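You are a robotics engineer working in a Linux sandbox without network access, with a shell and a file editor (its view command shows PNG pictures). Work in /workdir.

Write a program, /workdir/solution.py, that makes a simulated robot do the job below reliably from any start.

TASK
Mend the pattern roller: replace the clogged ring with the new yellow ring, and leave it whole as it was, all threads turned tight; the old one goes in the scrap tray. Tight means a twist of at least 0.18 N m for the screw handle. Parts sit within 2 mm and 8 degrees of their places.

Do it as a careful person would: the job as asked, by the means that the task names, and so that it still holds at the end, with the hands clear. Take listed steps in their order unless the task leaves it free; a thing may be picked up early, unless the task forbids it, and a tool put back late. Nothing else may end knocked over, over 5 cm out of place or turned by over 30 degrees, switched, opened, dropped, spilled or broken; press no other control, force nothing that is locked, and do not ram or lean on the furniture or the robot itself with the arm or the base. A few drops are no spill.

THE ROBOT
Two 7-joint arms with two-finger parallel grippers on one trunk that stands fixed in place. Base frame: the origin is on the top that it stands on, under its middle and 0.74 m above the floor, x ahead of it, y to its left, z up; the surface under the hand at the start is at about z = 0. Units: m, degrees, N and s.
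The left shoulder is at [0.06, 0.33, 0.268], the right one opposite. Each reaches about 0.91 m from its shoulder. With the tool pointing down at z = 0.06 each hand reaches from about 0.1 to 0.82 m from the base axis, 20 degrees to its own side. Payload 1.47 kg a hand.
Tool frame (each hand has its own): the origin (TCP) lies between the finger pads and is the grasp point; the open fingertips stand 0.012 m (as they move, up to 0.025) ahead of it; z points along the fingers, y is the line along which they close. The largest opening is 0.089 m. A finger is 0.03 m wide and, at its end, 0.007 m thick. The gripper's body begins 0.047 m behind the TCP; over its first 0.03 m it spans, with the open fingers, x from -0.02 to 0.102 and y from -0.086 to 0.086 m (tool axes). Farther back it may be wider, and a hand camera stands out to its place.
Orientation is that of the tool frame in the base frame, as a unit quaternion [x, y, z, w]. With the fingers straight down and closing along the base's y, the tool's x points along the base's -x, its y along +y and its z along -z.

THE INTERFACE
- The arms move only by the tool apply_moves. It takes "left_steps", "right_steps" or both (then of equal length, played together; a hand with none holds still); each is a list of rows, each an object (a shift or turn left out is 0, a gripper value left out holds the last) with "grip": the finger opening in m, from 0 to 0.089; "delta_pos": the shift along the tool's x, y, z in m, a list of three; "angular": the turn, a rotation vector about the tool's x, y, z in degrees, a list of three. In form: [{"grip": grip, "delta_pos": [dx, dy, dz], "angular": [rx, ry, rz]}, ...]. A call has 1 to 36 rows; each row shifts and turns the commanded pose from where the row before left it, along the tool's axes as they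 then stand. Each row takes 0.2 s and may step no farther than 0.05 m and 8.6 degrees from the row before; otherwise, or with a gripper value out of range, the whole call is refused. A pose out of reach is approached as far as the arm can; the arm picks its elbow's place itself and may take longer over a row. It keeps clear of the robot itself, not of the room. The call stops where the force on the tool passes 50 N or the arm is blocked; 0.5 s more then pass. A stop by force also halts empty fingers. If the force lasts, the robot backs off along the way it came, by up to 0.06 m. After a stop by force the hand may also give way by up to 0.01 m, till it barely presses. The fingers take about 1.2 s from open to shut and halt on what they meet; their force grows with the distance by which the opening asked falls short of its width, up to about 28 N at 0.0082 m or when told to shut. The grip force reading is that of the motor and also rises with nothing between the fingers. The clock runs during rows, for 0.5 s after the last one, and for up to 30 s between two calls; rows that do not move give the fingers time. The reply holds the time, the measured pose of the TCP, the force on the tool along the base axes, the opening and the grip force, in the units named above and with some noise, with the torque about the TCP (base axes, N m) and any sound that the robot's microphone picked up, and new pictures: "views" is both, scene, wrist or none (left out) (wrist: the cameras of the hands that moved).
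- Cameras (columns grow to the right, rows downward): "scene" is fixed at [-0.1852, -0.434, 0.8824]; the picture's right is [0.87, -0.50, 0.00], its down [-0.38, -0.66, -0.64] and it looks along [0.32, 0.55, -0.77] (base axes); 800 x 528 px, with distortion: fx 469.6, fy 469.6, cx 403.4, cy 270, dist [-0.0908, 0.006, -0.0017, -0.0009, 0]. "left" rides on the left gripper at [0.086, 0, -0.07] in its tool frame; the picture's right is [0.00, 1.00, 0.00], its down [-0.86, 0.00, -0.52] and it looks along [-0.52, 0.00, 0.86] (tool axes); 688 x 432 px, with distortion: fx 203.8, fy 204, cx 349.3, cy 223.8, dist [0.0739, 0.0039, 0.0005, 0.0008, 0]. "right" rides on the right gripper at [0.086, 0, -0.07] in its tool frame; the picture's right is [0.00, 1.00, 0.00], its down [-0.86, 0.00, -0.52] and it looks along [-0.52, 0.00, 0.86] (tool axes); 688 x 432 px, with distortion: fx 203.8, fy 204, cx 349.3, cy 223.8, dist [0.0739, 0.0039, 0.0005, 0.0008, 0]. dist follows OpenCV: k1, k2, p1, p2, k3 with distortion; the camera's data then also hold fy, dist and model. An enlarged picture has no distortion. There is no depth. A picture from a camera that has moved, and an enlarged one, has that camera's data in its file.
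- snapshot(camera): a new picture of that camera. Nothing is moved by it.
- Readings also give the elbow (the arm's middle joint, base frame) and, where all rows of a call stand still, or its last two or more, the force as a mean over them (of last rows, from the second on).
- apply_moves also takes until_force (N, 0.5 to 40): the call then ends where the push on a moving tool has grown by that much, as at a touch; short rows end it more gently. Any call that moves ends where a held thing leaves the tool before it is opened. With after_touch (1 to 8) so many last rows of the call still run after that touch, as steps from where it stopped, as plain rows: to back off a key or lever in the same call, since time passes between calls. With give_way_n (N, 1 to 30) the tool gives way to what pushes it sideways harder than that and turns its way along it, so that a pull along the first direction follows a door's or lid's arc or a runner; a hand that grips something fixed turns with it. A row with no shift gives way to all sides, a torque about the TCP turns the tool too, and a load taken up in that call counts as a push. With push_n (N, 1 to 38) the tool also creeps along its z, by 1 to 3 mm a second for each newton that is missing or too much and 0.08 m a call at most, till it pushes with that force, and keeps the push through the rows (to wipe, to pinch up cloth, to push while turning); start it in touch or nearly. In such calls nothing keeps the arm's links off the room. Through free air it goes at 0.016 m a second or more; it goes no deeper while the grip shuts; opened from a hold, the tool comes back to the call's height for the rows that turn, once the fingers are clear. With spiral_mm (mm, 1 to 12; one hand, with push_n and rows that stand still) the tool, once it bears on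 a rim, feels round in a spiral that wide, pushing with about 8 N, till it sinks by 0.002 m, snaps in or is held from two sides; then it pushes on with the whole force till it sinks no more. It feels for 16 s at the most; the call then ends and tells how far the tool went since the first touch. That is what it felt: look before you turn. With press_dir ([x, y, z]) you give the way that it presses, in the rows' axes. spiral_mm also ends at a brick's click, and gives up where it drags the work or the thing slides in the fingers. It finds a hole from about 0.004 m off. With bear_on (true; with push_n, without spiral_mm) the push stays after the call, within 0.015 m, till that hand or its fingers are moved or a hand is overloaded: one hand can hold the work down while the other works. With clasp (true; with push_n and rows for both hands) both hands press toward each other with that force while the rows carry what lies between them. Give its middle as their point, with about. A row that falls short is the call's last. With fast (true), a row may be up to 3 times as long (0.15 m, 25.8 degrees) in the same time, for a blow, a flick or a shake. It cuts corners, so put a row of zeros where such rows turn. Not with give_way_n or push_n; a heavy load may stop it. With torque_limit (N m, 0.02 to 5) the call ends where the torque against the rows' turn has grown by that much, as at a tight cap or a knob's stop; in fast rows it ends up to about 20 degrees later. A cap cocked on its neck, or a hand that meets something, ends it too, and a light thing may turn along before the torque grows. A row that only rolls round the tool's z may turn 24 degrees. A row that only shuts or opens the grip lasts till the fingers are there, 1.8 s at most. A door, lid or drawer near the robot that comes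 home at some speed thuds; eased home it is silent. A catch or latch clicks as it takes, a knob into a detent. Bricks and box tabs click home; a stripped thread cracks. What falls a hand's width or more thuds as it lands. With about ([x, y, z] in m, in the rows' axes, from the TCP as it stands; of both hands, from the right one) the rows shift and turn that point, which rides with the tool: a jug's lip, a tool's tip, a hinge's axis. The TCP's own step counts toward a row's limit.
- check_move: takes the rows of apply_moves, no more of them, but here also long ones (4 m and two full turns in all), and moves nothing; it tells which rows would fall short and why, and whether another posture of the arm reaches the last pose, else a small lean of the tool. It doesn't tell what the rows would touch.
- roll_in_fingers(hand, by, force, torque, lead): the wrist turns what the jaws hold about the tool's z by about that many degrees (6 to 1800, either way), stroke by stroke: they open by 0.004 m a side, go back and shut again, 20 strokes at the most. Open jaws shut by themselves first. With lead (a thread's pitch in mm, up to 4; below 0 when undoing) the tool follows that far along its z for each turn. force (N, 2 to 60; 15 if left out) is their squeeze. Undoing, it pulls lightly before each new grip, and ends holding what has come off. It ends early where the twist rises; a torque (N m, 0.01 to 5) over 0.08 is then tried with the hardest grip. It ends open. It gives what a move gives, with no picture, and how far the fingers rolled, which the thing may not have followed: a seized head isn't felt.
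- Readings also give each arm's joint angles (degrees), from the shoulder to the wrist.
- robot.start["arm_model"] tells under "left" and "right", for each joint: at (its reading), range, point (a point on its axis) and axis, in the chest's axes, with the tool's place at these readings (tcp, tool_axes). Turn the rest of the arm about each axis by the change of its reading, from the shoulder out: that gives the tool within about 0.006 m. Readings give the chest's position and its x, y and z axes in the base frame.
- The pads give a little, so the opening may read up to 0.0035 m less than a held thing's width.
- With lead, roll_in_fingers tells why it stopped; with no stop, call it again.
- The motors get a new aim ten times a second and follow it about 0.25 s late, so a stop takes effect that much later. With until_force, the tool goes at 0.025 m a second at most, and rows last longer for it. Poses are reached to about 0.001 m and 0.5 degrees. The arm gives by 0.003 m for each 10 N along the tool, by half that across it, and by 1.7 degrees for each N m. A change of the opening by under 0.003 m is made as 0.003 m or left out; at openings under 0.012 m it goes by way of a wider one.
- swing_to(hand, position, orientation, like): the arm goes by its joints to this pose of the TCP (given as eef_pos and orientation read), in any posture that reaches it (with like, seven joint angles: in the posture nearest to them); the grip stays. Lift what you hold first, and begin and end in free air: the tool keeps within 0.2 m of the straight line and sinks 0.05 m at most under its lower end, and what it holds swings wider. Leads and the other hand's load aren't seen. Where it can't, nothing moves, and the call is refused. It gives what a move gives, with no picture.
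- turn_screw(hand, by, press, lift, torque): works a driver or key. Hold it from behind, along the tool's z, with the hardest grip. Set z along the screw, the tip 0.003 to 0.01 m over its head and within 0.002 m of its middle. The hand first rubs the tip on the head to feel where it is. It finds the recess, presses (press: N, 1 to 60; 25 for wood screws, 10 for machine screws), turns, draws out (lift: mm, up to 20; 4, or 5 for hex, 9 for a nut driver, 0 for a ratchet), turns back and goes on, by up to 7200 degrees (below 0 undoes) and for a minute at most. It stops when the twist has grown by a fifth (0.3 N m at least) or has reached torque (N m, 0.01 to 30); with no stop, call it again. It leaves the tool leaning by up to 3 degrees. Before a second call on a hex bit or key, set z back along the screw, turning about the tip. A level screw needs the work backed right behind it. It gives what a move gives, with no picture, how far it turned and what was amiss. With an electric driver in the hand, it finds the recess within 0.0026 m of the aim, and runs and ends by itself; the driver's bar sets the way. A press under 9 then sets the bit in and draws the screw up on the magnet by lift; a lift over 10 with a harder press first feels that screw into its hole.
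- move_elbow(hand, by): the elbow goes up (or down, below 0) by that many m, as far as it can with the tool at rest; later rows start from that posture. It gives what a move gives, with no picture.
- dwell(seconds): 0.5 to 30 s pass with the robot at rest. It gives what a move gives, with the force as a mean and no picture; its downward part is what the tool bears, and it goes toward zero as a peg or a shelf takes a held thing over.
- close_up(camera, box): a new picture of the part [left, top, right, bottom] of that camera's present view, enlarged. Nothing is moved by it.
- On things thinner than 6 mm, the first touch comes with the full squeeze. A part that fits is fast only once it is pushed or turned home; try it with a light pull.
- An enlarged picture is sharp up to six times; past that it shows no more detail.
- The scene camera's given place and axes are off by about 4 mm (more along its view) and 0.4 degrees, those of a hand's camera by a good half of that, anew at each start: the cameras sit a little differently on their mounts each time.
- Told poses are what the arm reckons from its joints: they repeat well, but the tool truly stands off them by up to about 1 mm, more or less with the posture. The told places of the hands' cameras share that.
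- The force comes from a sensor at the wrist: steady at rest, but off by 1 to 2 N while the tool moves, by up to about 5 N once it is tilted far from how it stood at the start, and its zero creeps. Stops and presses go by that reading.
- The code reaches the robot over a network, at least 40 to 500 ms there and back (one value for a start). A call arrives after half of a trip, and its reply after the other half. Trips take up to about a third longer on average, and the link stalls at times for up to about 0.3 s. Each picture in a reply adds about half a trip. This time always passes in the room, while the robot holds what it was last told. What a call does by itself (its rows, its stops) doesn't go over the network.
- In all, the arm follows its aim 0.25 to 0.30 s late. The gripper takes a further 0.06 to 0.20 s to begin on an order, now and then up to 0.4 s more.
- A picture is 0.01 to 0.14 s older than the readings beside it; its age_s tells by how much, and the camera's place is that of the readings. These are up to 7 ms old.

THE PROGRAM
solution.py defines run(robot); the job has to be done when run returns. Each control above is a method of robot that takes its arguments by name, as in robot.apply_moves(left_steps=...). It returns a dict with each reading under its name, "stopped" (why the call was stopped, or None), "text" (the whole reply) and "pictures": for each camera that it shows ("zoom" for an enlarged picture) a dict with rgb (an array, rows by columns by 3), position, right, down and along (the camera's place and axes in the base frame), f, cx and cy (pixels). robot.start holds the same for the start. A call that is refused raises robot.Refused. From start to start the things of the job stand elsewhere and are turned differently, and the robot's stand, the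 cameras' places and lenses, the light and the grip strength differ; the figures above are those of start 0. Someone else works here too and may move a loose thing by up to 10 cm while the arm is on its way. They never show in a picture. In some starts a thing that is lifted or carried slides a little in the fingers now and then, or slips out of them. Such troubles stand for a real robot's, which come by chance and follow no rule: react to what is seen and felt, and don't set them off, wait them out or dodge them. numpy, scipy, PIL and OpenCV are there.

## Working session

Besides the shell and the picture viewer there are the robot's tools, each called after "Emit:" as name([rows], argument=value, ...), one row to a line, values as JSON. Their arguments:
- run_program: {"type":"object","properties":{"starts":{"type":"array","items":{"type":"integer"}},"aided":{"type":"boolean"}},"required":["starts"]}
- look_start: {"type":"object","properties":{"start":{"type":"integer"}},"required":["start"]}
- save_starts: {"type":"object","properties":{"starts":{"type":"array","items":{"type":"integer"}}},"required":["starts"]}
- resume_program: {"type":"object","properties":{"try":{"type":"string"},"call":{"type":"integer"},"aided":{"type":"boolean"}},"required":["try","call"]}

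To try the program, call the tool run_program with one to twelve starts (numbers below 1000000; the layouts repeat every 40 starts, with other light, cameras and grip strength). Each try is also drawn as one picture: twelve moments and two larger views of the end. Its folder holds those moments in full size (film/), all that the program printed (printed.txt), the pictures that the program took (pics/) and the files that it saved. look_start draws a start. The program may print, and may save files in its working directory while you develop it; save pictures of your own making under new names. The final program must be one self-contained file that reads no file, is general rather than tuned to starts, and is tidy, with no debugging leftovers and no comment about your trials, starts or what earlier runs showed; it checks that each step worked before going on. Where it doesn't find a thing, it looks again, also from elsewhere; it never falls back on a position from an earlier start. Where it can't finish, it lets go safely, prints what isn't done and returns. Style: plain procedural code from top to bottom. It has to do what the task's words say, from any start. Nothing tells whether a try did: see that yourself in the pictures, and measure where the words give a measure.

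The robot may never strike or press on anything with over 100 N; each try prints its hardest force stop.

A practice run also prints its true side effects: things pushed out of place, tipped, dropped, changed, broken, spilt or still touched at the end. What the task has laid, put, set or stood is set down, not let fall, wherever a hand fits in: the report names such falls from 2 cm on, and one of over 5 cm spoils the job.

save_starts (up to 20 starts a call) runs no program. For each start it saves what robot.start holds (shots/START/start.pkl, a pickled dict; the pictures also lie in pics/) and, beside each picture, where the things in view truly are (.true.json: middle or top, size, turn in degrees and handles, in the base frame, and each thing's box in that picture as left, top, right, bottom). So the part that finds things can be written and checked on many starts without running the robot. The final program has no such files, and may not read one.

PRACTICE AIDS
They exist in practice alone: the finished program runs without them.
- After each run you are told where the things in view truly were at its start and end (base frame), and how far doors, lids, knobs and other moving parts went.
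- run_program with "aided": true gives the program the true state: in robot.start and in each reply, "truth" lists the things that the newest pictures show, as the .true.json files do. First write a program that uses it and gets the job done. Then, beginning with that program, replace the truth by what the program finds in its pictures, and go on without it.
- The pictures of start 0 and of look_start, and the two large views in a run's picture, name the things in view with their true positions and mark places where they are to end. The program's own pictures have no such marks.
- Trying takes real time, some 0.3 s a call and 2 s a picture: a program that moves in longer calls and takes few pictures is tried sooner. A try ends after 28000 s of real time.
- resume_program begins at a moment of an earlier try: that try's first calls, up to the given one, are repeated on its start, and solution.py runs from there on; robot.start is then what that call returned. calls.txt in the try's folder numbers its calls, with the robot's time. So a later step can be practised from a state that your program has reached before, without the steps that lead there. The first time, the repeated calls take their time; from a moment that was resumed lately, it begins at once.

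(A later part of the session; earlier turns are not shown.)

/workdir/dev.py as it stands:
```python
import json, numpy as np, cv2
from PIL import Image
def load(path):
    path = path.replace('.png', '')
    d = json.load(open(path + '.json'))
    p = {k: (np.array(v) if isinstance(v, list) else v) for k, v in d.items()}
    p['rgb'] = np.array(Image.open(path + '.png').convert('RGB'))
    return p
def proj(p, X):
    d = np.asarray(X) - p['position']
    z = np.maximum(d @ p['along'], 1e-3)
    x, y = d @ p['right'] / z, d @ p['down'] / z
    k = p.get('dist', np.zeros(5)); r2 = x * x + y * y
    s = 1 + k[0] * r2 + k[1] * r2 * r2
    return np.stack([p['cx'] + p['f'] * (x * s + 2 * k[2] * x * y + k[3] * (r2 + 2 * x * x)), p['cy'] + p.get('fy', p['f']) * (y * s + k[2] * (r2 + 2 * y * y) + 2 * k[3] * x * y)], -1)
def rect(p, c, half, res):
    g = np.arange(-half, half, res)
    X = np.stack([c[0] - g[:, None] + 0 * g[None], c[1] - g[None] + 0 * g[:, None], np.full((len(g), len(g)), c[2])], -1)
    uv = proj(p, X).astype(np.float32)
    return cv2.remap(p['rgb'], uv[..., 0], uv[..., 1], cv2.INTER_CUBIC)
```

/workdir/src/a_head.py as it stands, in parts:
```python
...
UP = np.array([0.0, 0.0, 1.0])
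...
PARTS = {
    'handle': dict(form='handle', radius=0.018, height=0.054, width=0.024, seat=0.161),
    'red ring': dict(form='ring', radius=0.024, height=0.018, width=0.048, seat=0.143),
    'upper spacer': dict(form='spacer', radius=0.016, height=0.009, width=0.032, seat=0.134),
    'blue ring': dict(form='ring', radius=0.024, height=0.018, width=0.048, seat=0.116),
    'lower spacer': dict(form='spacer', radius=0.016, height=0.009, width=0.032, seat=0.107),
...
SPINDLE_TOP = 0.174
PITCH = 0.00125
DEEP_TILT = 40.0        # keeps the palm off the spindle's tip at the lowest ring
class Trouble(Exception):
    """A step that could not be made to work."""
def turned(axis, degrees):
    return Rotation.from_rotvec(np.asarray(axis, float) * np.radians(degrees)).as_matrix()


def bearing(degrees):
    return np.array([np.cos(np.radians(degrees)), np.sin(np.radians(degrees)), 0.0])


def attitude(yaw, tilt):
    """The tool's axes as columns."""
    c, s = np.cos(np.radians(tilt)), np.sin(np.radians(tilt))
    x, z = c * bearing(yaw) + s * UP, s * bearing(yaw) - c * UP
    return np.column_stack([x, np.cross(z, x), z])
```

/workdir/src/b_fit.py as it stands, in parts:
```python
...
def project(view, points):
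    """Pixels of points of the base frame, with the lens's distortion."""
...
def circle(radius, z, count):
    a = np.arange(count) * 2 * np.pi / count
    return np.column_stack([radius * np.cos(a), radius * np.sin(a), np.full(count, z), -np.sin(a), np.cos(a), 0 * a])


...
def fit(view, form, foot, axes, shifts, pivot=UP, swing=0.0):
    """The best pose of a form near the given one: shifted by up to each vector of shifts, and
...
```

```bash
cd /workdir; cat > src/d_motion.py <<'EOF'

# ---------------------------------------------------------------- moving a hand

def call(job, control, **arguments):
    """Uses one of the robot's controls and keeps its readings."""
    reply = getattr(job['robot'], control)(**arguments)
    job['read'].update(reply)
    return reply


def reading(job, name):
    return np.array(job['read'][job['hand'] + '_' + name])


def tool(job):
    """The measured TCP and the tool's axes."""
    return reading(job, 'eef_pos'), Rotation.from_quat(reading(job, 'orientation')).as_matrix()


def here(job):
    return job['pose'][job['hand']].copy()


def raised(pose, by):
    return pose + [0, 0, by, 0, 0]


def resync(job):
    """Takes the measured pose as the one that the next rows start from."""
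    position, axes = job['aim'][job['hand']] = tool(job)
    yaw = here(job)[3]
    yaw += (np.degrees(np.arctan2(axes[1, 1], axes[0, 1])) + 90 - yaw + 180) % 360 - 180
    job['pose'][job['hand']] = np.array([*position, yaw, np.degrees(np.arctan2(axes[2, 0], -axes[2, 2]))])


def between(start, way, step, turn):
    """The way's poses, filled in so that none is over step or turn from the last."""
    poses = []
    for goal in way:
        change = goal - start
        count = int(max(1, np.ceil(np.linalg.norm(change[:3]) / step), np.ceil(np.linalg.norm(change[3:]) / turn)))
        poses += [start + change * (i + 1) / count for i in range(count)]
        start = goal
    return poses


def rows_through(job, poses):
    position, axes = job['aim'][job['hand']]
    rows = []
    for pose in poses:
        new = attitude(*pose[3:])
        rows.append({'delta_pos': (axes.T @ (pose[:3] - position)).tolist(),
                     'angular': Rotation.from_matrix(axes.T @ new).as_rotvec(degrees=True).tolist()})
        position, axes = pose[:3], new
    return rows


def move(job, way, step=0.035, turn=7.5, rest=0, **options):
    """Goes through the way's poses, then rests so many rows. Gives why it stopped early, or None."""
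    poses = between(here(job), way, step, turn) + [way[-1]] * rest
    for first in range(0, len(poses), 36):
        batch = poses[first:first + 36]
        reply = call(job, 'apply_moves', **{job['hand'] + '_steps': rows_through(job, batch)}, **options)
        if reply['stopped'] or 'push_n' in options:
            resync(job)
            return reply['stopped']
        job['pose'][job['hand']] = np.array(batch[-1], float)
        job['aim'][job['hand']] = batch[-1][:3].copy(), attitude(*batch[-1][3:])
    return None


def miss(job, pose):
    """How far the tool stands from a pose: metres and degrees."""
    position, axes = tool(job)
    return np.linalg.norm(position - pose[:3]), np.degrees(Rotation.from_matrix(axes.T @ attitude(*pose[3:])).magnitude())


def settle(job, pose):
    """Brings the tool, in free air and already near, exactly to a pose."""
    move(job, [pose], step=0.015, rest=2)
    for _ in range(3):
        distance, angle = miss(job, pose)
        if distance < 0.0004 and angle < 0.35:
            return
        resync(job)
        move(job, [pose], step=0.015, turn=4, rest=2)


def set_jaws(job, opening):
    """Gives the width at which the fingers come to rest."""
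    call(job, 'apply_moves', **{job['hand'] + '_steps': [{'grip': opening}, {}, {}]})
    return float(reading(job, 'width'))


def rest_load(job):
    """The force and torque on the tool at rest."""
    move(job, [here(job)], rest=2)
    return reading(job, 'mean force'), reading(job, 'ft_torque')


def fingertip(opening):
    """How far the fingertips stand ahead of the TCP: they swing on 55 mm links."""
    return np.sqrt(0.055 ** 2 - (opening / 2 - 0.0089) ** 2) - 0.0299


def grasp_pose(name, foot, yaw, tilt):
    """The pose at which the fingers hold an upright part."""
    part = PARTS[name]
    above_foot = {'handle': 0.017, 'ring': 0.003, 'spacer': 0.0018}[part['form']]
    c, s = np.cos(np.radians(tilt)), np.sin(np.radians(tilt))
    ahead = fingertip(part['width'])
    back = ahead * s - 0.015 * c + 0.003 if tilt else 0.0
    return np.array([*(foot - back * bearing(yaw) + (above_foot + ahead * c + 0.015 * s) * UP), yaw, tilt])


# ---------------------------------------------------------------- keeping clear of the room

def hand_balls(opening):
    """The hand and wrist as balls (x, y, z, radius) in the tool frame."""
    half, ahead = opening / 2, fingertip(opening)
    balls = [(0.086, 0, -0.074, 0.026), (0.06, 0, -0.115, 0.018), (0, 0, -0.12, 0.048), (0, 0, -0.17, 0.048),
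             (0, 0, -0.25, 0.115)]
    for side in (-1, 1):
        balls += [(x, side * (half + 0.004), ahead - z, 0.004) for x in (-0.011, 0, 0.011) for z in (0.004, 0.012, 0.02)]
        balls += [(x, side * (half + 0.007), ahead - z, 0.008) for x in (-0.008, 0.008) for z in (0.028, 0.04)]
        balls += [(0, side * (half + 0.022), ahead - 0.06, 0.02), (0, side * (half / 2 + 0.032), -0.068, 0.024),
                  (0.008, side * 0.02, -0.08, 0.035)]
    return np.array(balls)


def box_gap(points, box):
    """Distance from a block (x, y, yaw, half length, half width, height) that stands on the table."""
    x, y, yaw, half_length, half_width, height = box
    local = (points - [x, y, 0]) @ turned(UP, yaw)
    out = np.stack([abs(local[..., 0]) - half_length, abs(local[..., 1]) - half_width, local[..., 2] - height], -1)
    return np.linalg.norm(np.maximum(out, 0), axis=-1) + np.minimum(out.max(-1), 0)


def post_gap(points, foot, radius, height):
    """Distance from an upright cylinder."""
    out = np.stack([np.linalg.norm(points[..., :2] - foot[:2], axis=-1) - radius, points[..., 2] - height], -1)
    return np.linalg.norm(np.maximum(out, 0), axis=-1) + np.minimum(out.max(-1), 0)


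def room_gap(job, points, ignore=()):
    """Each point's distance from the nearest thing that stands on the table."""
    gaps = [0.45 - points[..., 0], box_gap(points, (-0.02, 0, 0, 0.08, 0.035, 0.125)),
            post_gap(points, np.zeros(3), 0.048, 0.06)]
    gaps += [post_gap(points, np.array([0.06, y]), 0.065, 0.16) for y in (-0.33, 0.33)]
    if job.get('leaflet') is not None:
        x, y, yaw = job['leaflet']
        slope = (points - [x, y, 0]) @ (np.sin(LEAFLET_LEAN) * UP - np.cos(LEAFLET_LEAN) * bearing(yaw))
        middle = np.array([x, y, 0]) + 0.1 * bearing(yaw)
        gaps.append(np.maximum(slope, box_gap(points, (*middle[:2], yaw, 0.1, 0.215, 0.267))) - 0.008)
    if job.get('tray') is not None and 'tray' not in ignore:
        gaps.append(box_gap(points, (*job['tray'], 0.062, 0.052, 0.023)))
    if job.get('axis') is not None and 'roller' not in ignore:
        top = max([SPINDLE_TOP] + [PARTS[name]['seat'] + PARTS[name]['height'] + 0.007 for name in job['stack']])
        gaps += [post_gap(points, job['axis'], 0.025, top), box_gap(points, (*job['axis'][:2], 0, 0.041, 0.056, 0.009)),
                 box_gap(points, (*job['axis'][:2], 0, 0.034, 0.034, 0.045))]
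    for name, foot in job['loose'].items():
        if name not in ignore:
            gaps.append(post_gap(points, foot, PARTS[name]['radius'] + 0.001, PARTS[name]['height']))
    return np.min(gaps, axis=0)


def clearance(job, poses, opening, ignore=(), load=None):
    """The least gap between the room and the hand, with its load (name, foot in the tool frame)."""
    balls = hand_balls(opening)
    if load is not None:
        part = PARTS[load[0]]
        upward = attitude(*poses[-1][3:])[2]
        forward = np.cross([0, 1, 0], upward)
        rim = circle(part['radius'] - 0.003, 0.003, 10)[:, :3] @ np.array([forward, [0, 1, 0], upward]) + load[1]
        balls = np.vstack([balls, np.column_stack([rim, np.full(len(rim), 0.003)])])
    points = np.array([pose[:3] + balls[:, :3] @ attitude(*pose[3:]).T for pose in poses])
    return (room_gap(job, points, ignore) - balls[:, 3]).min()


def in_reach(job, way):
    rows = rows_through(job, between(here(job), way, 0.12, 30))
    return 'every row is in reach' in job['robot'].check_move(**{job['hand'] + '_steps': rows})['text']


def route(job, goal, then=(), ignore=()):
    """A low and clear way to a pose, from which the arm can go on through then; None if there is none."""
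    start, opening = here(job), float(reading(job, 'width'))
    tries = 0
    for height in sorted({max(start[2], goal[2], z) for z in (0.11, 0.17, 0.23, 0.28, 0.33)}):
        leave, arrive = raised(start, height - start[2]), raised(goal, height - goal[2])
        hub = np.array([0.21, -0.03 * job['side'], *(leave[2:] + arrive[2:]) / 2])
        for across in ([arrive], [hub, arrive]):
            if clearance(job, between(leave, [leave] + across, 0.012, 6), opening, ignore, job['held']) < 0.008:
                continue
            if in_reach(job, [leave, *across, goal, *then]):
                return [leave, *across, goal]
            tries += 1
            if tries == 3:
                return None
    return None


def follow(job, way):
    """Takes a planned way. Gives False where the hand lost its load on it."""
    stopped = move(job, way)
    if job['held'] is not None and not still_held(job):
        return False
    if stopped or miss(job, way[-1])[0] > 0.004 or miss(job, way[-1])[1] > 2.5:
        resync(job)
        raise Trouble('the arm did not get through: ' + str(stopped))
    return True


def still_held(job):
    if float(reading(job, 'width')) > 0.6 * min(PARTS[job['held'][0]][size] for size in ('width', 'height')):
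        return True
    print('The', job['held'][0], 'slipped out of the fingers.')
    job['held'] = None
    return False


def joint_pose(job, angles):
    """The TCP and the tool's axes at these joint angles."""
    arm = job['robot'].start['arm_model'][job['hand']]
    position, axes = np.array(arm['tcp']), np.array(arm['tool_axes']).T
    for axis, point, change in reversed(list(zip(arm['axis'], arm['point'], np.subtract(angles, arm['at'])))):
        position, axes = point + turned(axis, change) @ (position - point), turned(axis, change) @ axes
    return position + job['read']['chest position'], axes


def swing(job, angles):
    position, axes = joint_pose(job, angles)
    call(job, 'swing_to', hand=job['hand'], position=position.tolist(),
         orientation=Rotation.from_matrix(axes).as_quat().tolist(), like=angles)
    resync(job)


def park(job):
    """Takes the arm out to its own side, with its shoulder's bulge turned away from the work."""
    start, side = here(job), job['side']
    way = [np.array([*xy, 0.42, yaw * side, 0]) for xy, yaw in (
        (start[:2], start[3] * side), ((0.36, min(start[1] * side, -0.25) * side), 150), ((0.2, -0.66 * side), 100))]
    move(job, way)
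    swing(job, [-160, 0, 80, 90, 0, 90, -100])
    job['parked'].add(job['hand'])


def use_hand(job, hand):
    """Parks the other arm and brings this one over the table."""
    for job['hand'], job['side'] in sorted((('left', -1), ('right', 1)), key=lambda arm: arm[0] == hand):
        if job['hand'] != hand and job['hand'] not in job['parked']:
            park(job)
    side = job['side']
    if hand in job['parked']:
        swing(job, [-60, -20, -10, 105, 0, 95, -150])
        move(job, [np.array([0.36, -0.33 * side, 0.42, 150 * side, 0])])
        job['parked'].remove(hand)
    move(job, [raised(here(job), max(0, 0.34 - here(job)[2])), np.array([0.2, -0.05 * side, 0.34, 180 * side, 0])])

EOF
cat > src/e_job.py <<'EOF'

# ---------------------------------------------------------------- looking closely

def corrected(job, picture):
    """A hand camera's picture, with the camera at its measured place."""
    view = dict(picture)
    view['position'] = picture['position'] + tool(job)[1] @ job['mount'][job['hand']]
    return view


def close_look(job, point, half):
    """An enlarged picture of what lies within half of a point."""
    position, axes = tool(job)
    lens, (start_position, start_axes) = job['robot'].start['pictures'][job['hand']], job['first'][job['hand']]
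    then = start_position + start_axes @ axes.T @ (point - position)
    (u, v), (rows, columns) = project(lens, then), lens['rgb'].shape[:2]
    high = np.clip(half * lens['f'] / ((then - lens['position']) @ lens['along']), rows / 12, rows / 2)
    wide = high * columns / rows
    u, v = np.clip(u, wide, columns - wide), np.clip(v, high, rows - high)
    box = [int(round(edge)) for edge in (u - wide, v - high, u + wide, v + high)]
    return corrected(job, job['robot'].close_up(camera=job['hand'], box=box)['pictures']['zoom'])


def calibrate(job):
    """Looks at the handle from four sides, which gives its axis and yaw and the camera's true place."""
    foot, yaw, reach, swing_by = job['axis'] + PARTS['handle']['seat'] * UP, 0.0, 0.016, 45
    equations, values, yaws = [], [], []
    for view_yaw, tilt, height in ((170, 0, 0.255), (110, DEEP_TILT, 0.265), (80, 0, 0.255), (-10, 0, 0.255)):
        pose = np.array([*foot[:2], height, view_yaw * job['side'], tilt])
        way = route(job, pose)
        if way is None:
            continue
        follow(job, way)
        rest_load(job)
        view = close_look(job, foot + 0.025 * UP, 0.05)
        _, seen, axes = fit(view, 'roller', foot, turned(UP, yaw), np.eye(3)[:2] * reach, UP, swing_by)
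        score, seen, axes = fit(view, 'roller', seen, axes, np.eye(3) * [0.006, 0.006, 0.009], UP, 6)
        print('cal', round(score, 2), np.round(seen, 4))
        if score < 0.25:
            continue
        foot, yaw = np.array([*seen[:2], foot[2]]), np.degrees(np.arctan2(axes[1, 0], axes[0, 0]))
        reach, swing_by = 0.012, 6
        ray = seen + 0.027 * UP - view['position']
        across = np.eye(3) - 0.8 * np.outer(ray, ray) / (ray @ ray)
        equations.append(across @ np.column_stack([np.eye(3)[:, :2], -tool(job)[1]]))
        values.append(across @ (seen - foot[2] * UP))
        yaws.append(yaw)
    if len(yaws) < 3:
        raise Trouble('the handle could not be made out')
    solution = np.linalg.lstsq(np.vstack(equations), np.hstack(values), rcond=None)[0]
    print('calibrated', np.round(solution, 4), np.round((np.vstack(equations) @ solution - np.hstack(values)) * 1000, 1), yaws)
    job['axis'] = np.array([*solution[:2], 0])
    job['mount'][job['hand']] = job['mount'][job['hand']] + solution[2:]
    return float(np.median(yaws))


def measure(job, name, foot, reach):
    """The foot and yaw of an upright part that should stand near foot, or None."""
    part = PARTS[name]
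    view = close_look(job, foot + part['height'] * 0.6 * UP, part['height'] / 2 + 0.022 + reach)
    score, foot, axes = fit(view, part['form'], foot, np.eye(3), np.eye(3)[:2] * reach, UP, 45 * (name == 'handle'))
    print('measure', name, round(score, 2), np.round(foot, 4))
    if score < 0.25:
        return None
    return foot, np.degrees(np.arctan2(axes[1, 0], axes[0, 0]))


def measure_load(job):
    """Finds where the held part sits in the fingers; gives its lean in degrees, or None if unclear."""
    name, offset = job['held']
    position, axes = tool(job)
    foot, upright = position + axes @ offset, turned(UP, here(job)[3])
    view = close_look(job, foot + PARTS[name]['height'] * 0.7 * UP, 0.042)
    shifts = [0.012 * upright[:, 0], 0.0015 * upright[:, 1], 0.012 * UP]
    score, foot, part_axes = fit(view, PARTS[name]['form'], foot, upright, shifts, upright[:, 1], 15)
    lean = np.degrees(np.arcsin(part_axes[:, 2] @ upright[:, 0]))
    print('load', name, round(score, 2), np.round((axes.T @ (foot - position) - offset) * 1000, 1), round(lean, 1))
    if score < 0.25:
        return None
    return lean


# ---------------------------------------------------------------- handling the parts

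def opening_for(name):
    return PARTS[name]['width'] + 0.016


def close_on(job, name, foot):
    """Shuts the fingers on a part at foot; gives whether they hold it."""
    width = set_jaws(job, 0.0)
    print('closed', name, width, reading(job, 'force'))
    if not -0.0065 < width - PARTS[name]['width'] < 0.0025:
        set_jaws(job, opening_for(name))
        return False
    position, axes = tool(job)
    job['held'] = name, axes.T @ (foot - position)
    return True


def let_go(job, rise):
    """Opens the fingers and lifts them off the part."""
    name, job['held'] = job['held'][0], None
    set_jaws(job, opening_for(name))
    move(job, [raised(here(job), rise)], step=0.02)


def load_pose(job, foot, yaw):
    """The pose that brings the held part's foot to this place."""
    tilt = job['tilt']
    return np.array([*(foot - attitude(yaw, tilt) @ job['held'][1]), yaw, tilt])


def yaws_near(job, yaw, every=15):
    """The yaws within the wrist's range, nearest first."""
    yaws = [y for y in yaw + np.arange(-360, 361, every) if -60 <= y * job['side'] <= 225]
    return sorted(yaws, key=lambda y: abs(y - yaw))


def go_to_spindle(job, pose_at, yaws, hover):
    """Goes to hover over the spindle, at the first yaw at which the hand can go down to pose_at(yaw)."""
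    for yaw in yaws:
        low = pose_at(yaw)
        top = raised(low, hover - low[2])
        if clearance(job, between(top, [low], 0.02, 1), 0.064, ['roller']) > 0.008:
            way = route(job, top, [low])
            if way is not None:
                return follow(job, way)
    raise Trouble('the hand cannot get to the spindle')


def spindle_yaws(job, tilt):
    return yaws_near(job, (110 if tilt else 150) * job['side'])


def pull_off(job, name):
    """Draws the top part of the stack off the spindle; gives whether it is then in the hand."""
    part = PARTS[name]
    foot = job['axis'] + part['seat'] * UP
    tilt = job['tilt'] = DEEP_TILT if part['seat'] < 0.1 else 0.0
    set_jaws(job, opening_for(name))
    go_to_spindle(job, lambda yaw: grasp_pose(name, foot, yaw, tilt), spindle_yaws(job, tilt), 0.222)
    measure(job, name, foot, 0.003)
    low = grasp_pose(name, foot, here(job)[3], tilt)
    settle(job, raised(low, 0.222 - low[2]))
    if move(job, [low], step=0.01, rest=2, until_force=8) or not close_on(job, name, foot):
        raise Trouble('the fingers did not get onto the ' + name)
    stopped = move(job, [raised(low, SPINDLE_TOP + 0.02 - part['seat'])], step=0.008, until_force=12)
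    print('pulled', stopped)
    if not still_held(job):
        return False
    job['stack'].remove(name)
    return True


def free_spots(job):
    """Places of bare table within the arm's reach, the roomy and near ones first."""
    spots = np.array([[x, y, 0.0] for x in np.arange(0.06, 0.41, 0.015) for y in np.arange(-0.42, 0.43, 0.015)])
    reach = np.linalg.norm(spots[:, :2] - [0.06, -0.33 * job['side']], axis=1)
    room = np.minimum(room_gap(job, spots + 0.005 * UP), bare_radius(job, spots))
    cost = np.linalg.norm(spots - job['axis'], axis=1) - 12 * np.minimum(room, 0.06)
    return [spots[i] for i in np.argsort(cost) if room[i] > 0.036 and 0.235 < reach[i] < 0.55]


def lower_onto(job, low):
    """Sets the held part down at about this pose and lets go; gives whether it stood there."""
    move(job, [raised(low, 0.014)], step=0.02)
    touched = still_held(job) and move(job, [raised(low, -0.008)], step=0.004, until_force=3)
    if job['held'] is None or not still_held(job):
        return False
    print('set down', np.round((here(job) - low)[:3] * 1000, 1), bool(touched))
    let_go(job, 0.05)
    return True


def set_aside(job, fits=None):
    """Stands the held part on a free spot of the table; gives whether it got there."""
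    name = job['held'][0]
    tried = []
    for spot in free_spots(job):
        if any(np.linalg.norm(spot - other) < 0.04 for other in tried) or (fits and not fits(spot)):
            continue
        for yaw in yaws_near(job, 150 * job['side'], 30):
            low = load_pose(job, spot, yaw)
            if clearance(job, [low, raised(low, 0.05)], opening_for(name)) < 0.012:
                continue
            way = route(job, raised(low, 0.05), [low])
            if way is None:
                tried.append(spot)
                break
            if not (follow(job, way) and lower_onto(job, low)):
                return False
            job['loose'][name] = spot
            job['yaw'][name] = yaw
            return True
    raise Trouble('there is no free spot for the ' + name)


def table_grasps(job, name, foot, tilt):
    """The grasps of a part on the table that keep clear of the room, the roomy ones first."""
    grasps = []
    for yaw in yaws_near(job, job['yaw'].get(name, 135 * job['side']), 90 if name == 'handle' else 15):
        low = grasp_pose(name, foot, yaw, tilt)
        gap = clearance(job, [raised(low, z) for z in (0, 0.025, 0.05, 0.1)], opening_for(name), [name])
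        if gap > 0.003:
            grasps.append((-min(gap, 0.012), len(grasps), low))
    return [low for _, _, low in sorted(grasps)]


def pick_up(job, name, tilts):
    """Takes a part from the table, with the first of these tilts that works; gives whether it is in the hand."""
    set_jaws(job, opening_for(name))
    for tilt in tilts:
        for low in table_grasps(job, name, job['loose'][name], tilt):
            way = route(job, raised(low, 0.05), [low])
            if way is None:
                continue
            follow(job, way)
            found = measure(job, name, job['loose'][name], 0.012)
            if found is None:
                return False
            foot, yaw = found
            yaw = low[3] + (yaw - low[3] + 45) % 90 - 45 if name == 'handle' else low[3]
            low = grasp_pose(name, foot, yaw, tilt)
            settle(job, raised(low, 0.03))
            if move(job, [low], step=0.006, rest=2, until_force=6) or not close_on(job, name, foot):
                move(job, [raised(here(job), 0.05)], step=0.02)
                return False
            job['tilt'] = tilt
            del job['loose'][name]
            move(job, [raised(low, 0.04)], step=0.015)
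            return still_held(job)
    raise Trouble('the ' + name + ' is out of reach')


def thread_on(job, name):
    """Lowers the held part onto the spindle; gives whether it went down to its place."""
    seat = job['axis'] + (PARTS[name]['seat'] + 0.007 * (name == 'handle')) * UP
    over = SPINDLE_TOP + 0.02 - seat[2]
    yaws = yaws_near(job, 180 * job['side'], 90) if name == 'handle' else spindle_yaws(job, job['tilt'])
    if not go_to_spindle(job, lambda yaw: load_pose(job, seat, yaw), yaws, load_pose(job, seat, 0)[2] + over):
        return False
    measure_load(job)
    low = load_pose(job, seat, here(job)[3])
    settle(job, raised(low, over - 0.014))
    stopped = move(job, [raised(low, -0.003)], step=0.004, until_force=5)
    print('threaded', name, np.round((here(job) - low)[:3] * 1000, 1), bool(stopped), rest_load(job))
    return still_held(job)


def scrap(job):
    """Sets the held ring down in the tray; gives whether it got there."""
    x, y, yaw = job['tray']
    for shift in (0, 0.012, 0.02):
        spot = np.array([x, y, 0.004]) + shift * bearing(45 * job['side'])
        for yaw in yaws_near(job, 165 * job['side']):
            low = load_pose(job, spot, yaw)
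            if clearance(job, [low, raised(low, 0.05)], 0.064, ['tray']) < 0.008:
                continue
            way = route(job, raised(low, 0.06), [low])
            if way is not None:
                if not follow(job, way):
                    return False
                job['robot'].snapshot(camera=job['hand'])
                return lower_onto(job, low)
    raise Trouble('the tray is out of reach')


def roll(job, by, turn=22.0, **options):
    """Turns the hand about the spindle, counter-clockwise from above, following the thread."""
    return move(job, [here(job) + [0, 0, PITCH * by / 360, by, 0]], turn=turn, **options)


def unscrew(job, handle_yaw):
    foot = job['axis'] + PARTS['handle']['seat'] * UP
    first = handle_yaw + 90 * np.round((90 * job['side'] - 90 - handle_yaw) / 90)
    job['tilt'] = 0.0
    set_jaws(job, 0.04)
    for stroke in range(15):
        low = grasp_pose('handle', foot + min(0.007, stroke * PITCH / 2) * UP, first, 0)
        if stroke == 0:
            follow(job, route(job, raised(low, 0.05), [low]))
            settle(job, raised(low, 0.045))
        else:
            set_jaws(job, 0.04)
            move(job, [here(job) - [0, 0, 0, 180, 0]], turn=22)
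        move(job, [low], step=0.01, rest=1)
        close_on(job, 'handle', foot + min(0.007, stroke * PITCH / 2) * UP)
        if stroke == 0:
            for _ in range(8):
                roll(job, 1.0)
                print('  breakaway', rest_load(job))
            roll(job, 172)
        else:
            roll(job, 180)
        print('stroke', stroke, reading(job, 'force'), reading(job, 'ft_torque'), reading(job, 'width'))
    move(job, [raised(here(job), 0.028)], step=0.004, until_force=8)
    job['stack'].remove('handle')
    return still_held(job)


def screw_tight(job):
    first = here(job)[3]
    for stroke in range(16):
        if stroke:
            set_jaws(job, 0.04)
            move(job, [here(job) + [0, 0, 0, 180, 0]], turn=22, rest=1)
            set_jaws(job, 0.0)
        stopped = roll(job, -180, turn=22 if stroke < 8 else 3.0, torque_limit=0.1)
        print('in', stroke, stopped, here(job), rest_load(job), reading(job, 'width'), TRUE(job, 'screw handle'))
        if stopped:
            break
    for _ in range(40):
        roll(job, -2.0)
        force, torque = rest_load(job)
        print('  tighten', here(job)[3], force, torque, reading(job, 'width'), TRUE(job, 'screw handle'))
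        if abs(torque[2]) > 0.3:
            break
    let_go(job, 0.07)


def run(robot):
    job = dict(robot=robot, read=dict(robot.start), aim={}, pose={}, first={}, mount={}, parked=set(), held=None,
               loose={}, yaw={}, stack=[name for name in PARTS if name != 'yellow ring'])
    for job['hand'], job['side'] in (('left', -1), ('right', 1)):
        job['pose'][job['hand']] = np.array([0, 0, 0, 180.0 * job['side'], 0])
        job['mount'][job['hand']] = np.zeros(3)
        job['first'][job['hand']] = tool(job)
        resync(job)
    use_hand(job, 'right')
    survey(job)
    if job['axis'][1] < 0:
        use_hand(job, 'left')
    handle_yaw = calibrate(job)

    def recover(name):
        print('RECOVER', name, job['read']['clock'], job['read']['stopped'])
        job['robot'].snapshot(camera=job['hand'])
        call(job, 'dwell', seconds=2)
        set_jaws(job, 0.088)
        follow(job, route(job, np.array([0.16, 0, 0.33, 180 * job['side'], 0])))
        print([t for t in job['robot'].snapshot(camera=job['hand'])['truth'] if 'ring' in t['name'] or 'spacer' in t['name'] or 'handle' in t['name']])
        raise Trouble('slip')
    (unscrew(job, handle_yaw) and measure_load(job) is not None and set_aside(job)) or recover('handle')
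    for name in ('red ring', 'upper spacer', 'blue ring', 'lower spacer'):
        (pull_off(job, name) and (measure_load(job), set_aside(job))[1]) or recover(name)
    (pull_off(job, 'clogged ring') and (measure_load(job), scrap(job))[1]) or recover('clogged ring')
    for name in ('yellow ring', 'lower spacer', 'blue ring', 'upper spacer', 'red ring', 'handle'):
        pick_up(job, name, [DEEP_TILT, 0] if name == 'yellow ring' else [0]) or recover(name)
        if name == 'yellow ring' and job['tilt'] == 0:
            set_aside(job, lambda spot: len(table_grasps(job, name, spot, DEEP_TILT)) > 6) or recover(name)
            pick_up(job, name, [DEEP_TILT]) or recover(name)
        thread_on(job, name) or recover(name)
        job['stack'].append(name)
        if name != 'handle':
            let_go(job, 0.222 - here(job)[2])
            measure(job, name, job['axis'] + PARTS[name]['seat'] * UP, 0.003)
    screw_tight(job)
EOF
cat > src/stub_survey.py <<'EOF'
LEAFLET_LEAN = np.radians(27)
def bare_radius(job, spots):
    return np.ones(len(spots))
def TRUE(job, name):
    return [(t['centre'], t['yaw'], t['tilt']) for t in job['read'].get('truth', []) if t['name'] == name]
def survey(job):
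    T = {}
    for pose in ([0.17, -0.11, 0.33, 180, 0], [0.16, 0.0, 0.33, 180, 0], [0.17, 0.11, 0.33, 180, 0], [0.2, 0.0, 0.33, 90, 25]):
        pose = np.array(pose, float)
        print('survey', in_reach(job, [pose]), move(job, [pose], rest=1), miss(job, pose))
        T.update({t['name']: t for t in job['robot'].snapshot(camera=job['hand'])['truth']})
    job['axis'] = np.array([*T['screw handle']['centre'][:2], 0]) + [0.004, -0.003, 0]
    job['loose']['yellow ring'] = np.array([*T['yellow ring']['centre'][:2], 0])
    job['tray'] = (*T['scrap']['top'][:2], T['scrap']['yaw'])
    if 'pattern roller leaflet' in T:
        t = T['pattern roller leaflet']
        job['leaflet'] = (*(np.array(t['centre']) - 0.0965 * bearing(t['yaw'] + 90))[:2], t['yaw'] + 90)
EOF
cat src/a_head.py src/b_fit.py src/d_motion.py src/stub_survey.py src/e_job.py > solution.py; python3 -c "import solution"
```

```text
(no output)
```

Emit:
run_program(starts=[1,2], aided=true)

```text
start 1: the program crashed; ended at 623 s after 347 calls; force stops 0; side effects: none; picture: runs/011_start1/film.png
truly, at the start (base frame, m): green ring middle [0.13, 0.14, 0.071], turned -90.0 degrees; yellow ring middle [0.232, 0.086, 0.009], turned 98.0 degrees; spacer middle [0.13, 0.14, 0.111], turned -90.0 degrees; blue ring middle [0.13, 0.14, 0.125], turned -90.0 degrees; spacer middle [0.13, 0.14, 0.138], turned -90.0 degrees; red ring middle [0.13, 0.14, 0.152], turned -90.0 degrees; screw handle middle [0.13, 0.14, 0.188], turned -90.0 degrees; clogged ring middle [0.13, 0.14, 0.098], turned -90.0 degrees; scrap top [0.08, -0.16, 0.004], turned -90.0 degrees; pattern roller leaflet middle [0.415, 0.185, 0.133], turned -102.0 degrees; triangular tile middle [0.152, 0.631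, 0.006], turned -70.0 degrees; arched tile middle [0.15, 0.7, 0.006], turned -110.0 degrees; roller spindle middle [0.13, 0.14, 0.091], turned -90.0 degrees; oval tile middle [0.07, 0.63, 0.006], turned -120.0 degrees
truly, at the end (base frame, m): green ring middle [0.13, 0.14, 0.071], turned -89.0 degrees; spacer middle [0.13, 0.14, 0.084], turned -89.0 degrees; yellow ring middle [0.13, 0.141, 0.098], turned 131.0 degrees; spacer middle [0.13, 0.14, 0.111], turned -88.0 degrees; blue ring middle [0.13, 0.141, 0.125], turned -88.0 degrees; spacer middle [0.13, 0.14, 0.138], turned -88.0 degrees; red ring middle [0.13, 0.14, 0.152], turned -78.0 degrees; screw handle middle [0.245, 0.13, 0.027], turned 60.0 degrees; clogged ring middle [0.08, -0.16, 0.013], turned -33.0 degrees; scrap top [0.08, -0.16, 0.004], turned -90.0 degrees; roller spindle middle [0.13, 0.14, 0.091], turned -89.0 degrees; scrap tray middle [0.08, -0.16, 0.011], turned -90.0 degrees; oblong tile middle [0.15, 0.77, 0.006], turned -55.0 degrees; round tile middle [0.07, 0.77, 0.006], turned -90.0 degrees; pattern roller leaflet middle [0.415, 0.185, 0.133], turned -102.0 degrees; arched tile middle [0.15, 0.7, 0.006], turned -110.0 degrees
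ring 0.71 [-0.3 -0.3  0.6] 2.6
threaded blue ring [ 0.3  0.8 -0.3] True (array([-0.62, -0.13,  0.88]), array([ 0.01, -0.1 ,  0.02]))
measure blue ring 0.3 [0.1308 0.1395 0.116 ]
measure upper spacer 0.61 [ 0.2114 -0.0308  0.    ]
closed upper spacer 0.0319 [-0.7 -0.3  0.7]
load upper spacer 0.64 [ 0.1  0.  -0.4] 1.5
threaded upper spacer [-0.4 -0.1  0. ] True (array([-0.57, -0.28,  0.87]), array([ 0.03, -0.1 ,  0.01]))
measure upper spacer 0.44 [0.1299 0.1401 0.134 ]
measure red ring 0.32 [0.1368 0.0153 0.    ]
closed red ring 0.0456 [-1.3 -1.4  4.2]
load red ring 0.67 [-2.3 -0.1  1.1] 3.8
threaded red ring [-0.1  0.7 -0.3] True (array([-0.84,  0.06,  0.66]), array([ 0.03, -0.1 ,  0.01]))
measure red ring 0.33 [0.1307 0.1389 0.143 ]
measure handle 0.11 [0.251  0.1645 0.    ]
RECOVER handle 612.0 None
[{'name': 'green ring', 'centre': [0.13, 0.14, 0.071], 'size': [0.048, 0.048, 0.018], 'yaw': -89.0, 'tilt': 0, 'foot_top_z': [0.062, 0.08]}, {'name': 'yellow ring', 'centre': [0.13, 0.141, 0.098], 'size': [0.048, 0.048, 0.018], 'yaw': 131.0, 'tilt': 0, 'foot_top_z': [0.089, 0.107]}, {'name': 'spacer', 'centre': [0.13, 0.14, 0.111], 'size': [0.032, 0.032, 0.009], 'yaw': -88.0, 'tilt': 0, 'foot_top_z': [0.107, 0.116]}, {'name': 'blue ring', 'centre': [0.13, 0.141, 0.125], 'size': [0.048, 0.048, 0.018], 'yaw': -88.0, 'tilt': 0, 'foot_top_z': [0.116, 0.134]}, {'name': 'spacer', 'centre': [0.13, 0.14, 0.138], 'size': [0.032, 0.032, 0.009], 'yaw': -88.0, 'tilt': 0, 'foot_top_z': [0.134, 0.143]}, {'name': 'red ring', 'centre': [0.13, 0.14, 0.152], 'size': [0.048, 0.048, 0.018], 'yaw': -78.0, 'tilt': 0, 'foot_top_z': [0.143, 0.161]}, {'name': 'screw handle', 'centre': [0.245, 0.13, 0.027], 'size': [0.036, 0.036, 0.054], 'yaw': 60.0, 'tilt': 0, 'foot_top_z': [0.0, 0.054]}, {'name': 'clogged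 ring', 'centre': [0.08, -0.16, 0.013], 'size': [0.048, 0.048, 0.018], 'yaw': -33.0, 'tilt': 0, 'foot_top_z': [0.004, 0.022]}]
Traceback (most recent call last):
  File "solution.py", line 789, in run
    pick_up(job, name, [DEEP_TILT, 0] if name == 'yellow ring' else [0]) or recover(name)
                                                                            ~~~~~~~^^^^^^
  File "solution.py", line 783, in recover
    raise Trouble('slip')
<run_path>.Trouble: slip

start 2: the program crashed; ended at 393 s after 234 calls; force stops 0; side effects: pr yellow is still touched; picture: runs/011_start2/film.png
truly, at the start (base frame, m): green ring middle [0.18, 0.04, 0.071], turned -90.0 degrees; yellow ring middle [0.249, 0.125, 0.009], turned -46.0 degrees; blue ring middle [0.18, 0.04, 0.125], turned -90.0 degrees; red ring middle [0.18, 0.04, 0.152], turned -90.0 degrees; screw handle middle [0.18, 0.04, 0.188], turned -90.0 degrees; clogged ring middle [0.18, 0.04, 0.098], turned -90.0 degrees; scrap top [0.271, -0.12, 0.004], turned 113.0 degrees; pattern roller leaflet middle [0.49, -0.043, 0.133], turned -93.0 degrees; scrap tray middle [0.271, -0.12, 0.011], turned 113.0 degrees; roller spindle middle [0.18, 0.04, 0.091], turned -90.0 degrees
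truly, at the end (base frame, m): green ring middle [0.18, 0.04, 0.071], turned -89.0 degrees; spacer middle [0.18, 0.04, 0.085], turned -89.0 degrees; yellow ring middle [0.25, 0.125, 0.049], turned -46.0 degrees; spacer middle [0.09, 0.194, 0.005], turned 92.0 degrees; blue ring middle [0.119, -0.076, 0.009], turned -58.0 degrees; spacer middle [0.166, 0.167, 0.005], turned -87.0 degrees; red ring middle [0.074, 0.105, 0.009], turned -117.0 degrees; screw handle middle [0.285, 0.044, 0.027], turned 30.0 degrees; clogged ring middle [0.274, -0.119, 0.013], turned -91.0 degrees; scrap top [0.271, -0.12, 0.004], turned 113.0 degrees; roller spindle middle [0.18, 0.04, 0.091], turned -89.0 degrees; scrap tray middle [0.271, -0.12, 0.011], turned 113.0 degrees; pattern roller leaflet middle [0.49, -0.043, 0.133], turned -93.0 degrees; jumbo hangtag middle [0.175, 0.82, 0.017], turned -90.0 degrees; round tile middle [0.12, 0.67, 0.006], turned -90.0 degrees; oblong tile middle [0.2, 0.67, 0.006], turned -55.0 degrees
. ]
stroke 5 [0.3 0.9 0.1] [ 0.12 -0.04  0.01] 0.024
closed handle 0.024 [0. 0. 0.]
stroke 6 [-0.1  1.  -0.2] [ 0.14 -0.11 -0.01] 0.024
closed handle 0.024 [-0.1  0.   0.1]
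stroke 7 [-0.2  0.   0.2] [ 0.13 -0.1  -0.01] 0.024
closed handle 0.024 [-0.2  0.2 -0.3]
stroke 8 [-1.   1.4 -0.2] [ 0.23  0.   -0.02] 0.024
closed handle 0.024 [-0.1  0.3  0. ]
stroke 9 [ 0.   0.9 -0.1] [ 0.23 -0.03 -0.02] 0.024
closed handle 0.024 [ 0.2  0.1 -0.2]
stroke 10 [-0.1  0.  -0.5] [0.09 0.   0.  ] 0.024
closed handle 0.024 [ 0.3 -0.5  0. ]
stroke 11 [-0.8  0.6 -0.3] [0.11 0.16 0.01] 0.024
closed handle 0.024 [0.2 0.  0. ]
stroke 12 [-0.1  0.2  0. ] [0.07 0.06 0.02] 0.024
closed handle 0.024 [ 0.1 -0.1  0.1]
stroke 13 [-0.1 -0.2  0. ] [0.08 0.05 0.02] 0.024
closed handle 0.024 [ 0.5  0.  -0.3]
stroke 14 [ 0.2 -0.1  0.1] [0.08 0.02 0.01] 0.024
load handle 0.53 [-4.6  0.   1.5] 1.0
set down [-0.2 -0.5  0. ] True
measure red ring 0.37 [0.1809 0.0396 0.143 ]
closed red ring 0.046 [ 0.4 -0.2  0.3]
pulled None
load red ring 0.67 [-1.8  0.5  1.4] 2.6
set down [-1.1 -0.7  0.3] True
measure upper spacer 0.48 [0.1807 0.0398 0.134 ]
closed upper spacer 0.0319 [ 0.  -0.1  0. ]
pulled None
load upper spacer 0.64 [-0.2  0.8 -0.3] 0.8
set down [1.  0.9 0.2] True
measure blue ring 0.32 [0.1813 0.0392 0.116 ]
closed blue ring 0.046 [ 0.5 -0.4  0. ]
pulled None
load blue ring 0.73 [-1.3  0.1  0.8] 2.3
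set down [ 0.1 -1.   0.2] True
measure lower spacer 0.51 [0.1805 0.0397 0.107 ]
closed lower spacer 0.0319 [0.5 0.2 0.2]
pulled None
load lower spacer 0.63 [-0.8 -0.5  0.3] 1.2
set down [-1.2 -0.7 -0.2] True
measure clogged ring 0.31 [0.1807 0.0406 0.089 ]
closed clogged ring 0.0451 [1.2 0.7 0.8]
pulled None
load clogged ring 0.54 [ 0.9  1.5 -1.2] 2.6
set down [1.7 0.9 0.5] True
measure yellow ring 0.44 [0.2502 0.1238 0.    ]
closed yellow ring 0.0449 [ 0.1 -0.5  0.1]
Traceback (most recent call last):
  File "solution.py", line 791, in run
    set_aside(job, lambda spot: len(table_grasps(job, name, spot, DEEP_TILT)) > 6) or recover(name)
    ~~~~~~~~~^^^^^^^^^^^^^^^^^^^^^^^^^^^^^^^^^^^^^^^^^^^^^^^^^^^^^^^^^^^^^^^^^^^^^
  File "solution.py", line 636, in set_aside
    raise Trouble('there is no free spot for the ' + name)
<run_path>.Trouble: there is no free spot for the yellow ring
```

```bash
cd /workdir; grep -vE "^(stroke|closed handle|\[\{)" runs/011_start1/printed.txt | cut -c1-170 | head -62; grep -E "^(cal|  break|survey)" runs/011_start2/printed.txt | cut -c1-200 | head -12
```

```text
survey True None (np.float64(0.00029999999999998545), np.float64(0.16205682887044584))
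survey True None (np.float64(0.0004690415759823185), np.float64(7.016709298534876e-15))
survey True None (np.float64(0.0009000000000000027), np.float64(7.016709298534876e-15))
survey True None (np.float64(0.0009643650760993027), np.float64(0.33426205873814935))
cal 0.54 [0.132  0.139  0.1551]
cal 0.62 [0.1298 0.1411 0.1555]
cal 0.5 [0.13   0.1377 0.1551]
cal 0.52 [0.1285 0.1404 0.1548]
calibrated [ 0.1306  0.1395  0.0016  0.0003 -0.0054] [ 0.2 -0.1  0.3 -0.3  0.3  0.1 -0.  -0.   0.1  0.1 -0.2  0.2] [np.float64(-0.6000000000000004), np.float64(0.44999999
  breakaway (array([-0.25, -0.03,  0.21]), array([0.  , 0.02, 0.  ]))
  breakaway (array([-0.15,  0.23, -0.04]), array([ 0.01, -0.01,  0.  ]))
  breakaway (array([-0.09,  0.64,  0.03]), array([ 0.  , -0.05, -0.04]))
  breakaway (array([-0.09,  0.95,  0.13]), array([-0.02, -0.02, -0.1 ]))
  breakaway (array([-0.11,  0.86,  0.07]), array([-0.01,  0.  , -0.11]))
  breakaway (array([-0.15,  0.76,  0.02]), array([ 0.  , -0.02, -0.1 ]))
  breakaway (array([-0.86,  1.04,  0.05]), array([ 0.02,  0.01, -0.09]))
  breakaway (array([-0.42,  0.71,  0.03]), array([ 0.  , -0.02, -0.09]))
load handle 0.5 [-3.6 -0.8  1.4] 1.2
set down [-0.3  0.3 -0.1] True
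measure red ring 0.32 [0.1307 0.1395 0.143 ]
closed red ring 0.046 [-0.4 -0.2  0.9]
pulled None
load red ring 0.67 [-0.8 -0.   1.2] 2.8
set down [0.8 0.5 0.9] True
measure upper spacer 0.44 [0.1299 0.14   0.134 ]
closed upper spacer 0.0319 [-0.4  0.   1. ]
pulled None
load upper spacer 0.61 [ 0.3 -0.5 -0.6] 0.9
set down [ 1.5 -0.4  0.1] True
measure blue ring 0.31 [0.1312 0.1388 0.116 ]
closed blue ring 0.046 [-0.4 -0.3  0.9]
pulled None
load blue ring 0.71 [-0.7 -0.7  1. ] 2.3
set down [ 0.9 -0.4  0.3] True
measure lower spacer 0.41 [0.1301 0.14   0.107 ]
closed lower spacer 0.0319 [-0.5  0.   1.2]
pulled None
load lower spacer 0.62 [-0.3 -0.5  0.6] 1.8
set down [ 0.1  0.6 -0.1] True
measure clogged ring 0.3 [0.1308 0.14   0.089 ]
closed clogged ring 0.0451 [-1.  -2.4  3.2]
pulled None
load clogged ring 0.54 [ 1.  -0.1 -0.9] 1.7
set down [0.4 0.2 0.3] True
measure yellow ring 0.34 [0.2326 0.0849 0.    ]
closed yellow ring 0.046 [-0.5 -0.8  1.8]
load yellow ring 0.57 [ 0.8  0.3 -2.8] 5.6
threaded yellow ring [0.2 0.7 0.1] True (array([-1.25, -1.95,  0.88]), array([ 0.17, -0.07, -0.11]))
measure yellow ring 0.32 [0.1315 0.1393 0.089 ]
measure lower spacer 0.57 [ 0.2692 -0.1495  0.    ]
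closed lower spacer 0.0319 [-0.6 -0.2  0.6]
load lower spacer 0.63 [-0.5 -0.6  0.1] 1.5
threaded lower spacer [0.1 0.5 0. ] True (array([-0.54, -0.46,  1.12]), array([ 0.01, -0.05,  0.01]))
measure lower spacer 0.43 [0.1303 0.1392 0.107 ]
measure blue ring 0.33 [ 0.1958 -0.1061  0.    ]
closed blue ring 0.0464 [-1.1 -0.6  1.7]
load blue ring 0.71 [-0.3 -0.3  0.6] 2.6
threaded blue ring [ 0.3  0.8 -0.3] True (array([-0.62, -0.13,  0.88]), array([ 0.01, -0.1 ,  0.02]))
measure blue ring 0.3 [0.1308 0.1395 0.116 ]
measure upper spacer 0.61 [ 0.2114 -0.0308  0.    ]
closed upper spacer 0.0319 [-0.7 -0.3  0.7]
load upper spacer 0.64 [ 0.1  0.  -0.4] 1.5
survey True None (np.float64(0.0010246950765959771), np.float64(7.016709298534876e-15))
survey True None (np.float64(0.0007000000000000005), np.float64(7.016709298534876e-15))
survey True None (np.float64(0.0005385164807134581), np.float64(7.016709298534876e-15))
survey True None (np.float64(0.0010770329614269015), np.float64(0.14681555655398343))
cal 0.52 [0.1816 0.042  0.1592]
cal 0.59 [0.1828 0.0414 0.1577]
cal 0.47 [0.1829 0.0385 0.1595]
cal 0.55 [0.1792 0.0377 0.158 ]
calibrated [ 0.1807  0.0397  0.001  -0.0024 -0.0025] [ 0.2 -0.1 -0.1 -0.1 -0.2  0.2  0.1  0.2 -0.4 -0.1 -0.1  0.2] [np.float64(0.5999999999999999), np.float64(-0.29999999999999877), np.float64(-1.3499
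  breakaway (array([0.03, 0.03, 0.09]), array([0.03, 0.08, 0.01]))
  breakaway (array([0.14, 0.17, 0.03]), array([-0.01,  0.01,  0.01]))
  breakaway (array([ 0.15,  0.43, -0.13]), array([ 0.03,  0.01, -0.01]))
```

```bash
cd /workdir; ls runs/011_start1/pics | grep -E "png" | tr '\n' ' '; cat > t_dim.py <<'EOF'
from t_fit import *
import glob
def tool_axes(v):
    y=v['right']; a=v['along']; d=v['down']
    x=-0.5162*a-0.8565*d; z=0.8565*a-0.5162*d
    return np.column_stack([x,y,z])
run='runs/011_start1/pics/'; e=np.array([0.0016,0.0003,-0.0054]); ax=np.array([0.1306,0.1395,0])
fs=sorted(glob.glob(run+'*_zoom.png'))
sel=[(0,0.215),(1,0.215),(5,0.161),(7,0.143),(9,0.134),(11,0.116),(13,0.107),(17,0.107)]
out=[]
for i,z in sel:
    v=load(fs[i]); v['position']=v['position']+tool_axes(v)@e
    im=rect(v,ax+[0,0,z],0.03,0.000125).copy()
    for r in ([12] if z>0.2 else []): cv2.rectangle(im,(240-r*8,240-r*8),(240+r*8,240+r*8),(0,255,0),1)
    for r in ([] if z>0.2 else [5.7,16] if z in(0.143,0.116) else [5.7,22]):
        for a in range(0,360,12): cv2.circle(im,(int(240+r*8*np.cos(np.radians(a))),int(240+r*8*np.sin(np.radians(a)))),1,(0,255,0),-1)
    out.append(im)
Image.fromarray(np.vstack([np.hstack(out[:4]),np.hstack(out[4:])])).save('/workdir/v/a.png')
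EOF
python3 t_dim.py
```

```text
000_left.png 000_right.png 000_scene.png 007_right.png 011_right.png 014_right.png 018_right.png 023_zoom.png 028_zoom.png 033_zoom.png 038_zoom.png 159_zoom.png 170_zoom.png 179_zoom.png 191_zoom.png 200_zoom.png 211_zoom.png 220_zoom.png 230_zoom.png 239_zoom.png 250_zoom.png 259_zoom.png 262_right.png 271_zoom.png 281_zoom.png 291_zoom.png 295_zoom.png 306_zoom.png 315_zoom.png 319_zoom.png 329_zoom.png 336_zoom.png 340_zoom.png 350_zoom.png 360_zoom.png 364_zoom.png 375_zoom.png 384_zoom.png 388_zoom.png 389_right.png 395_right.png 
```

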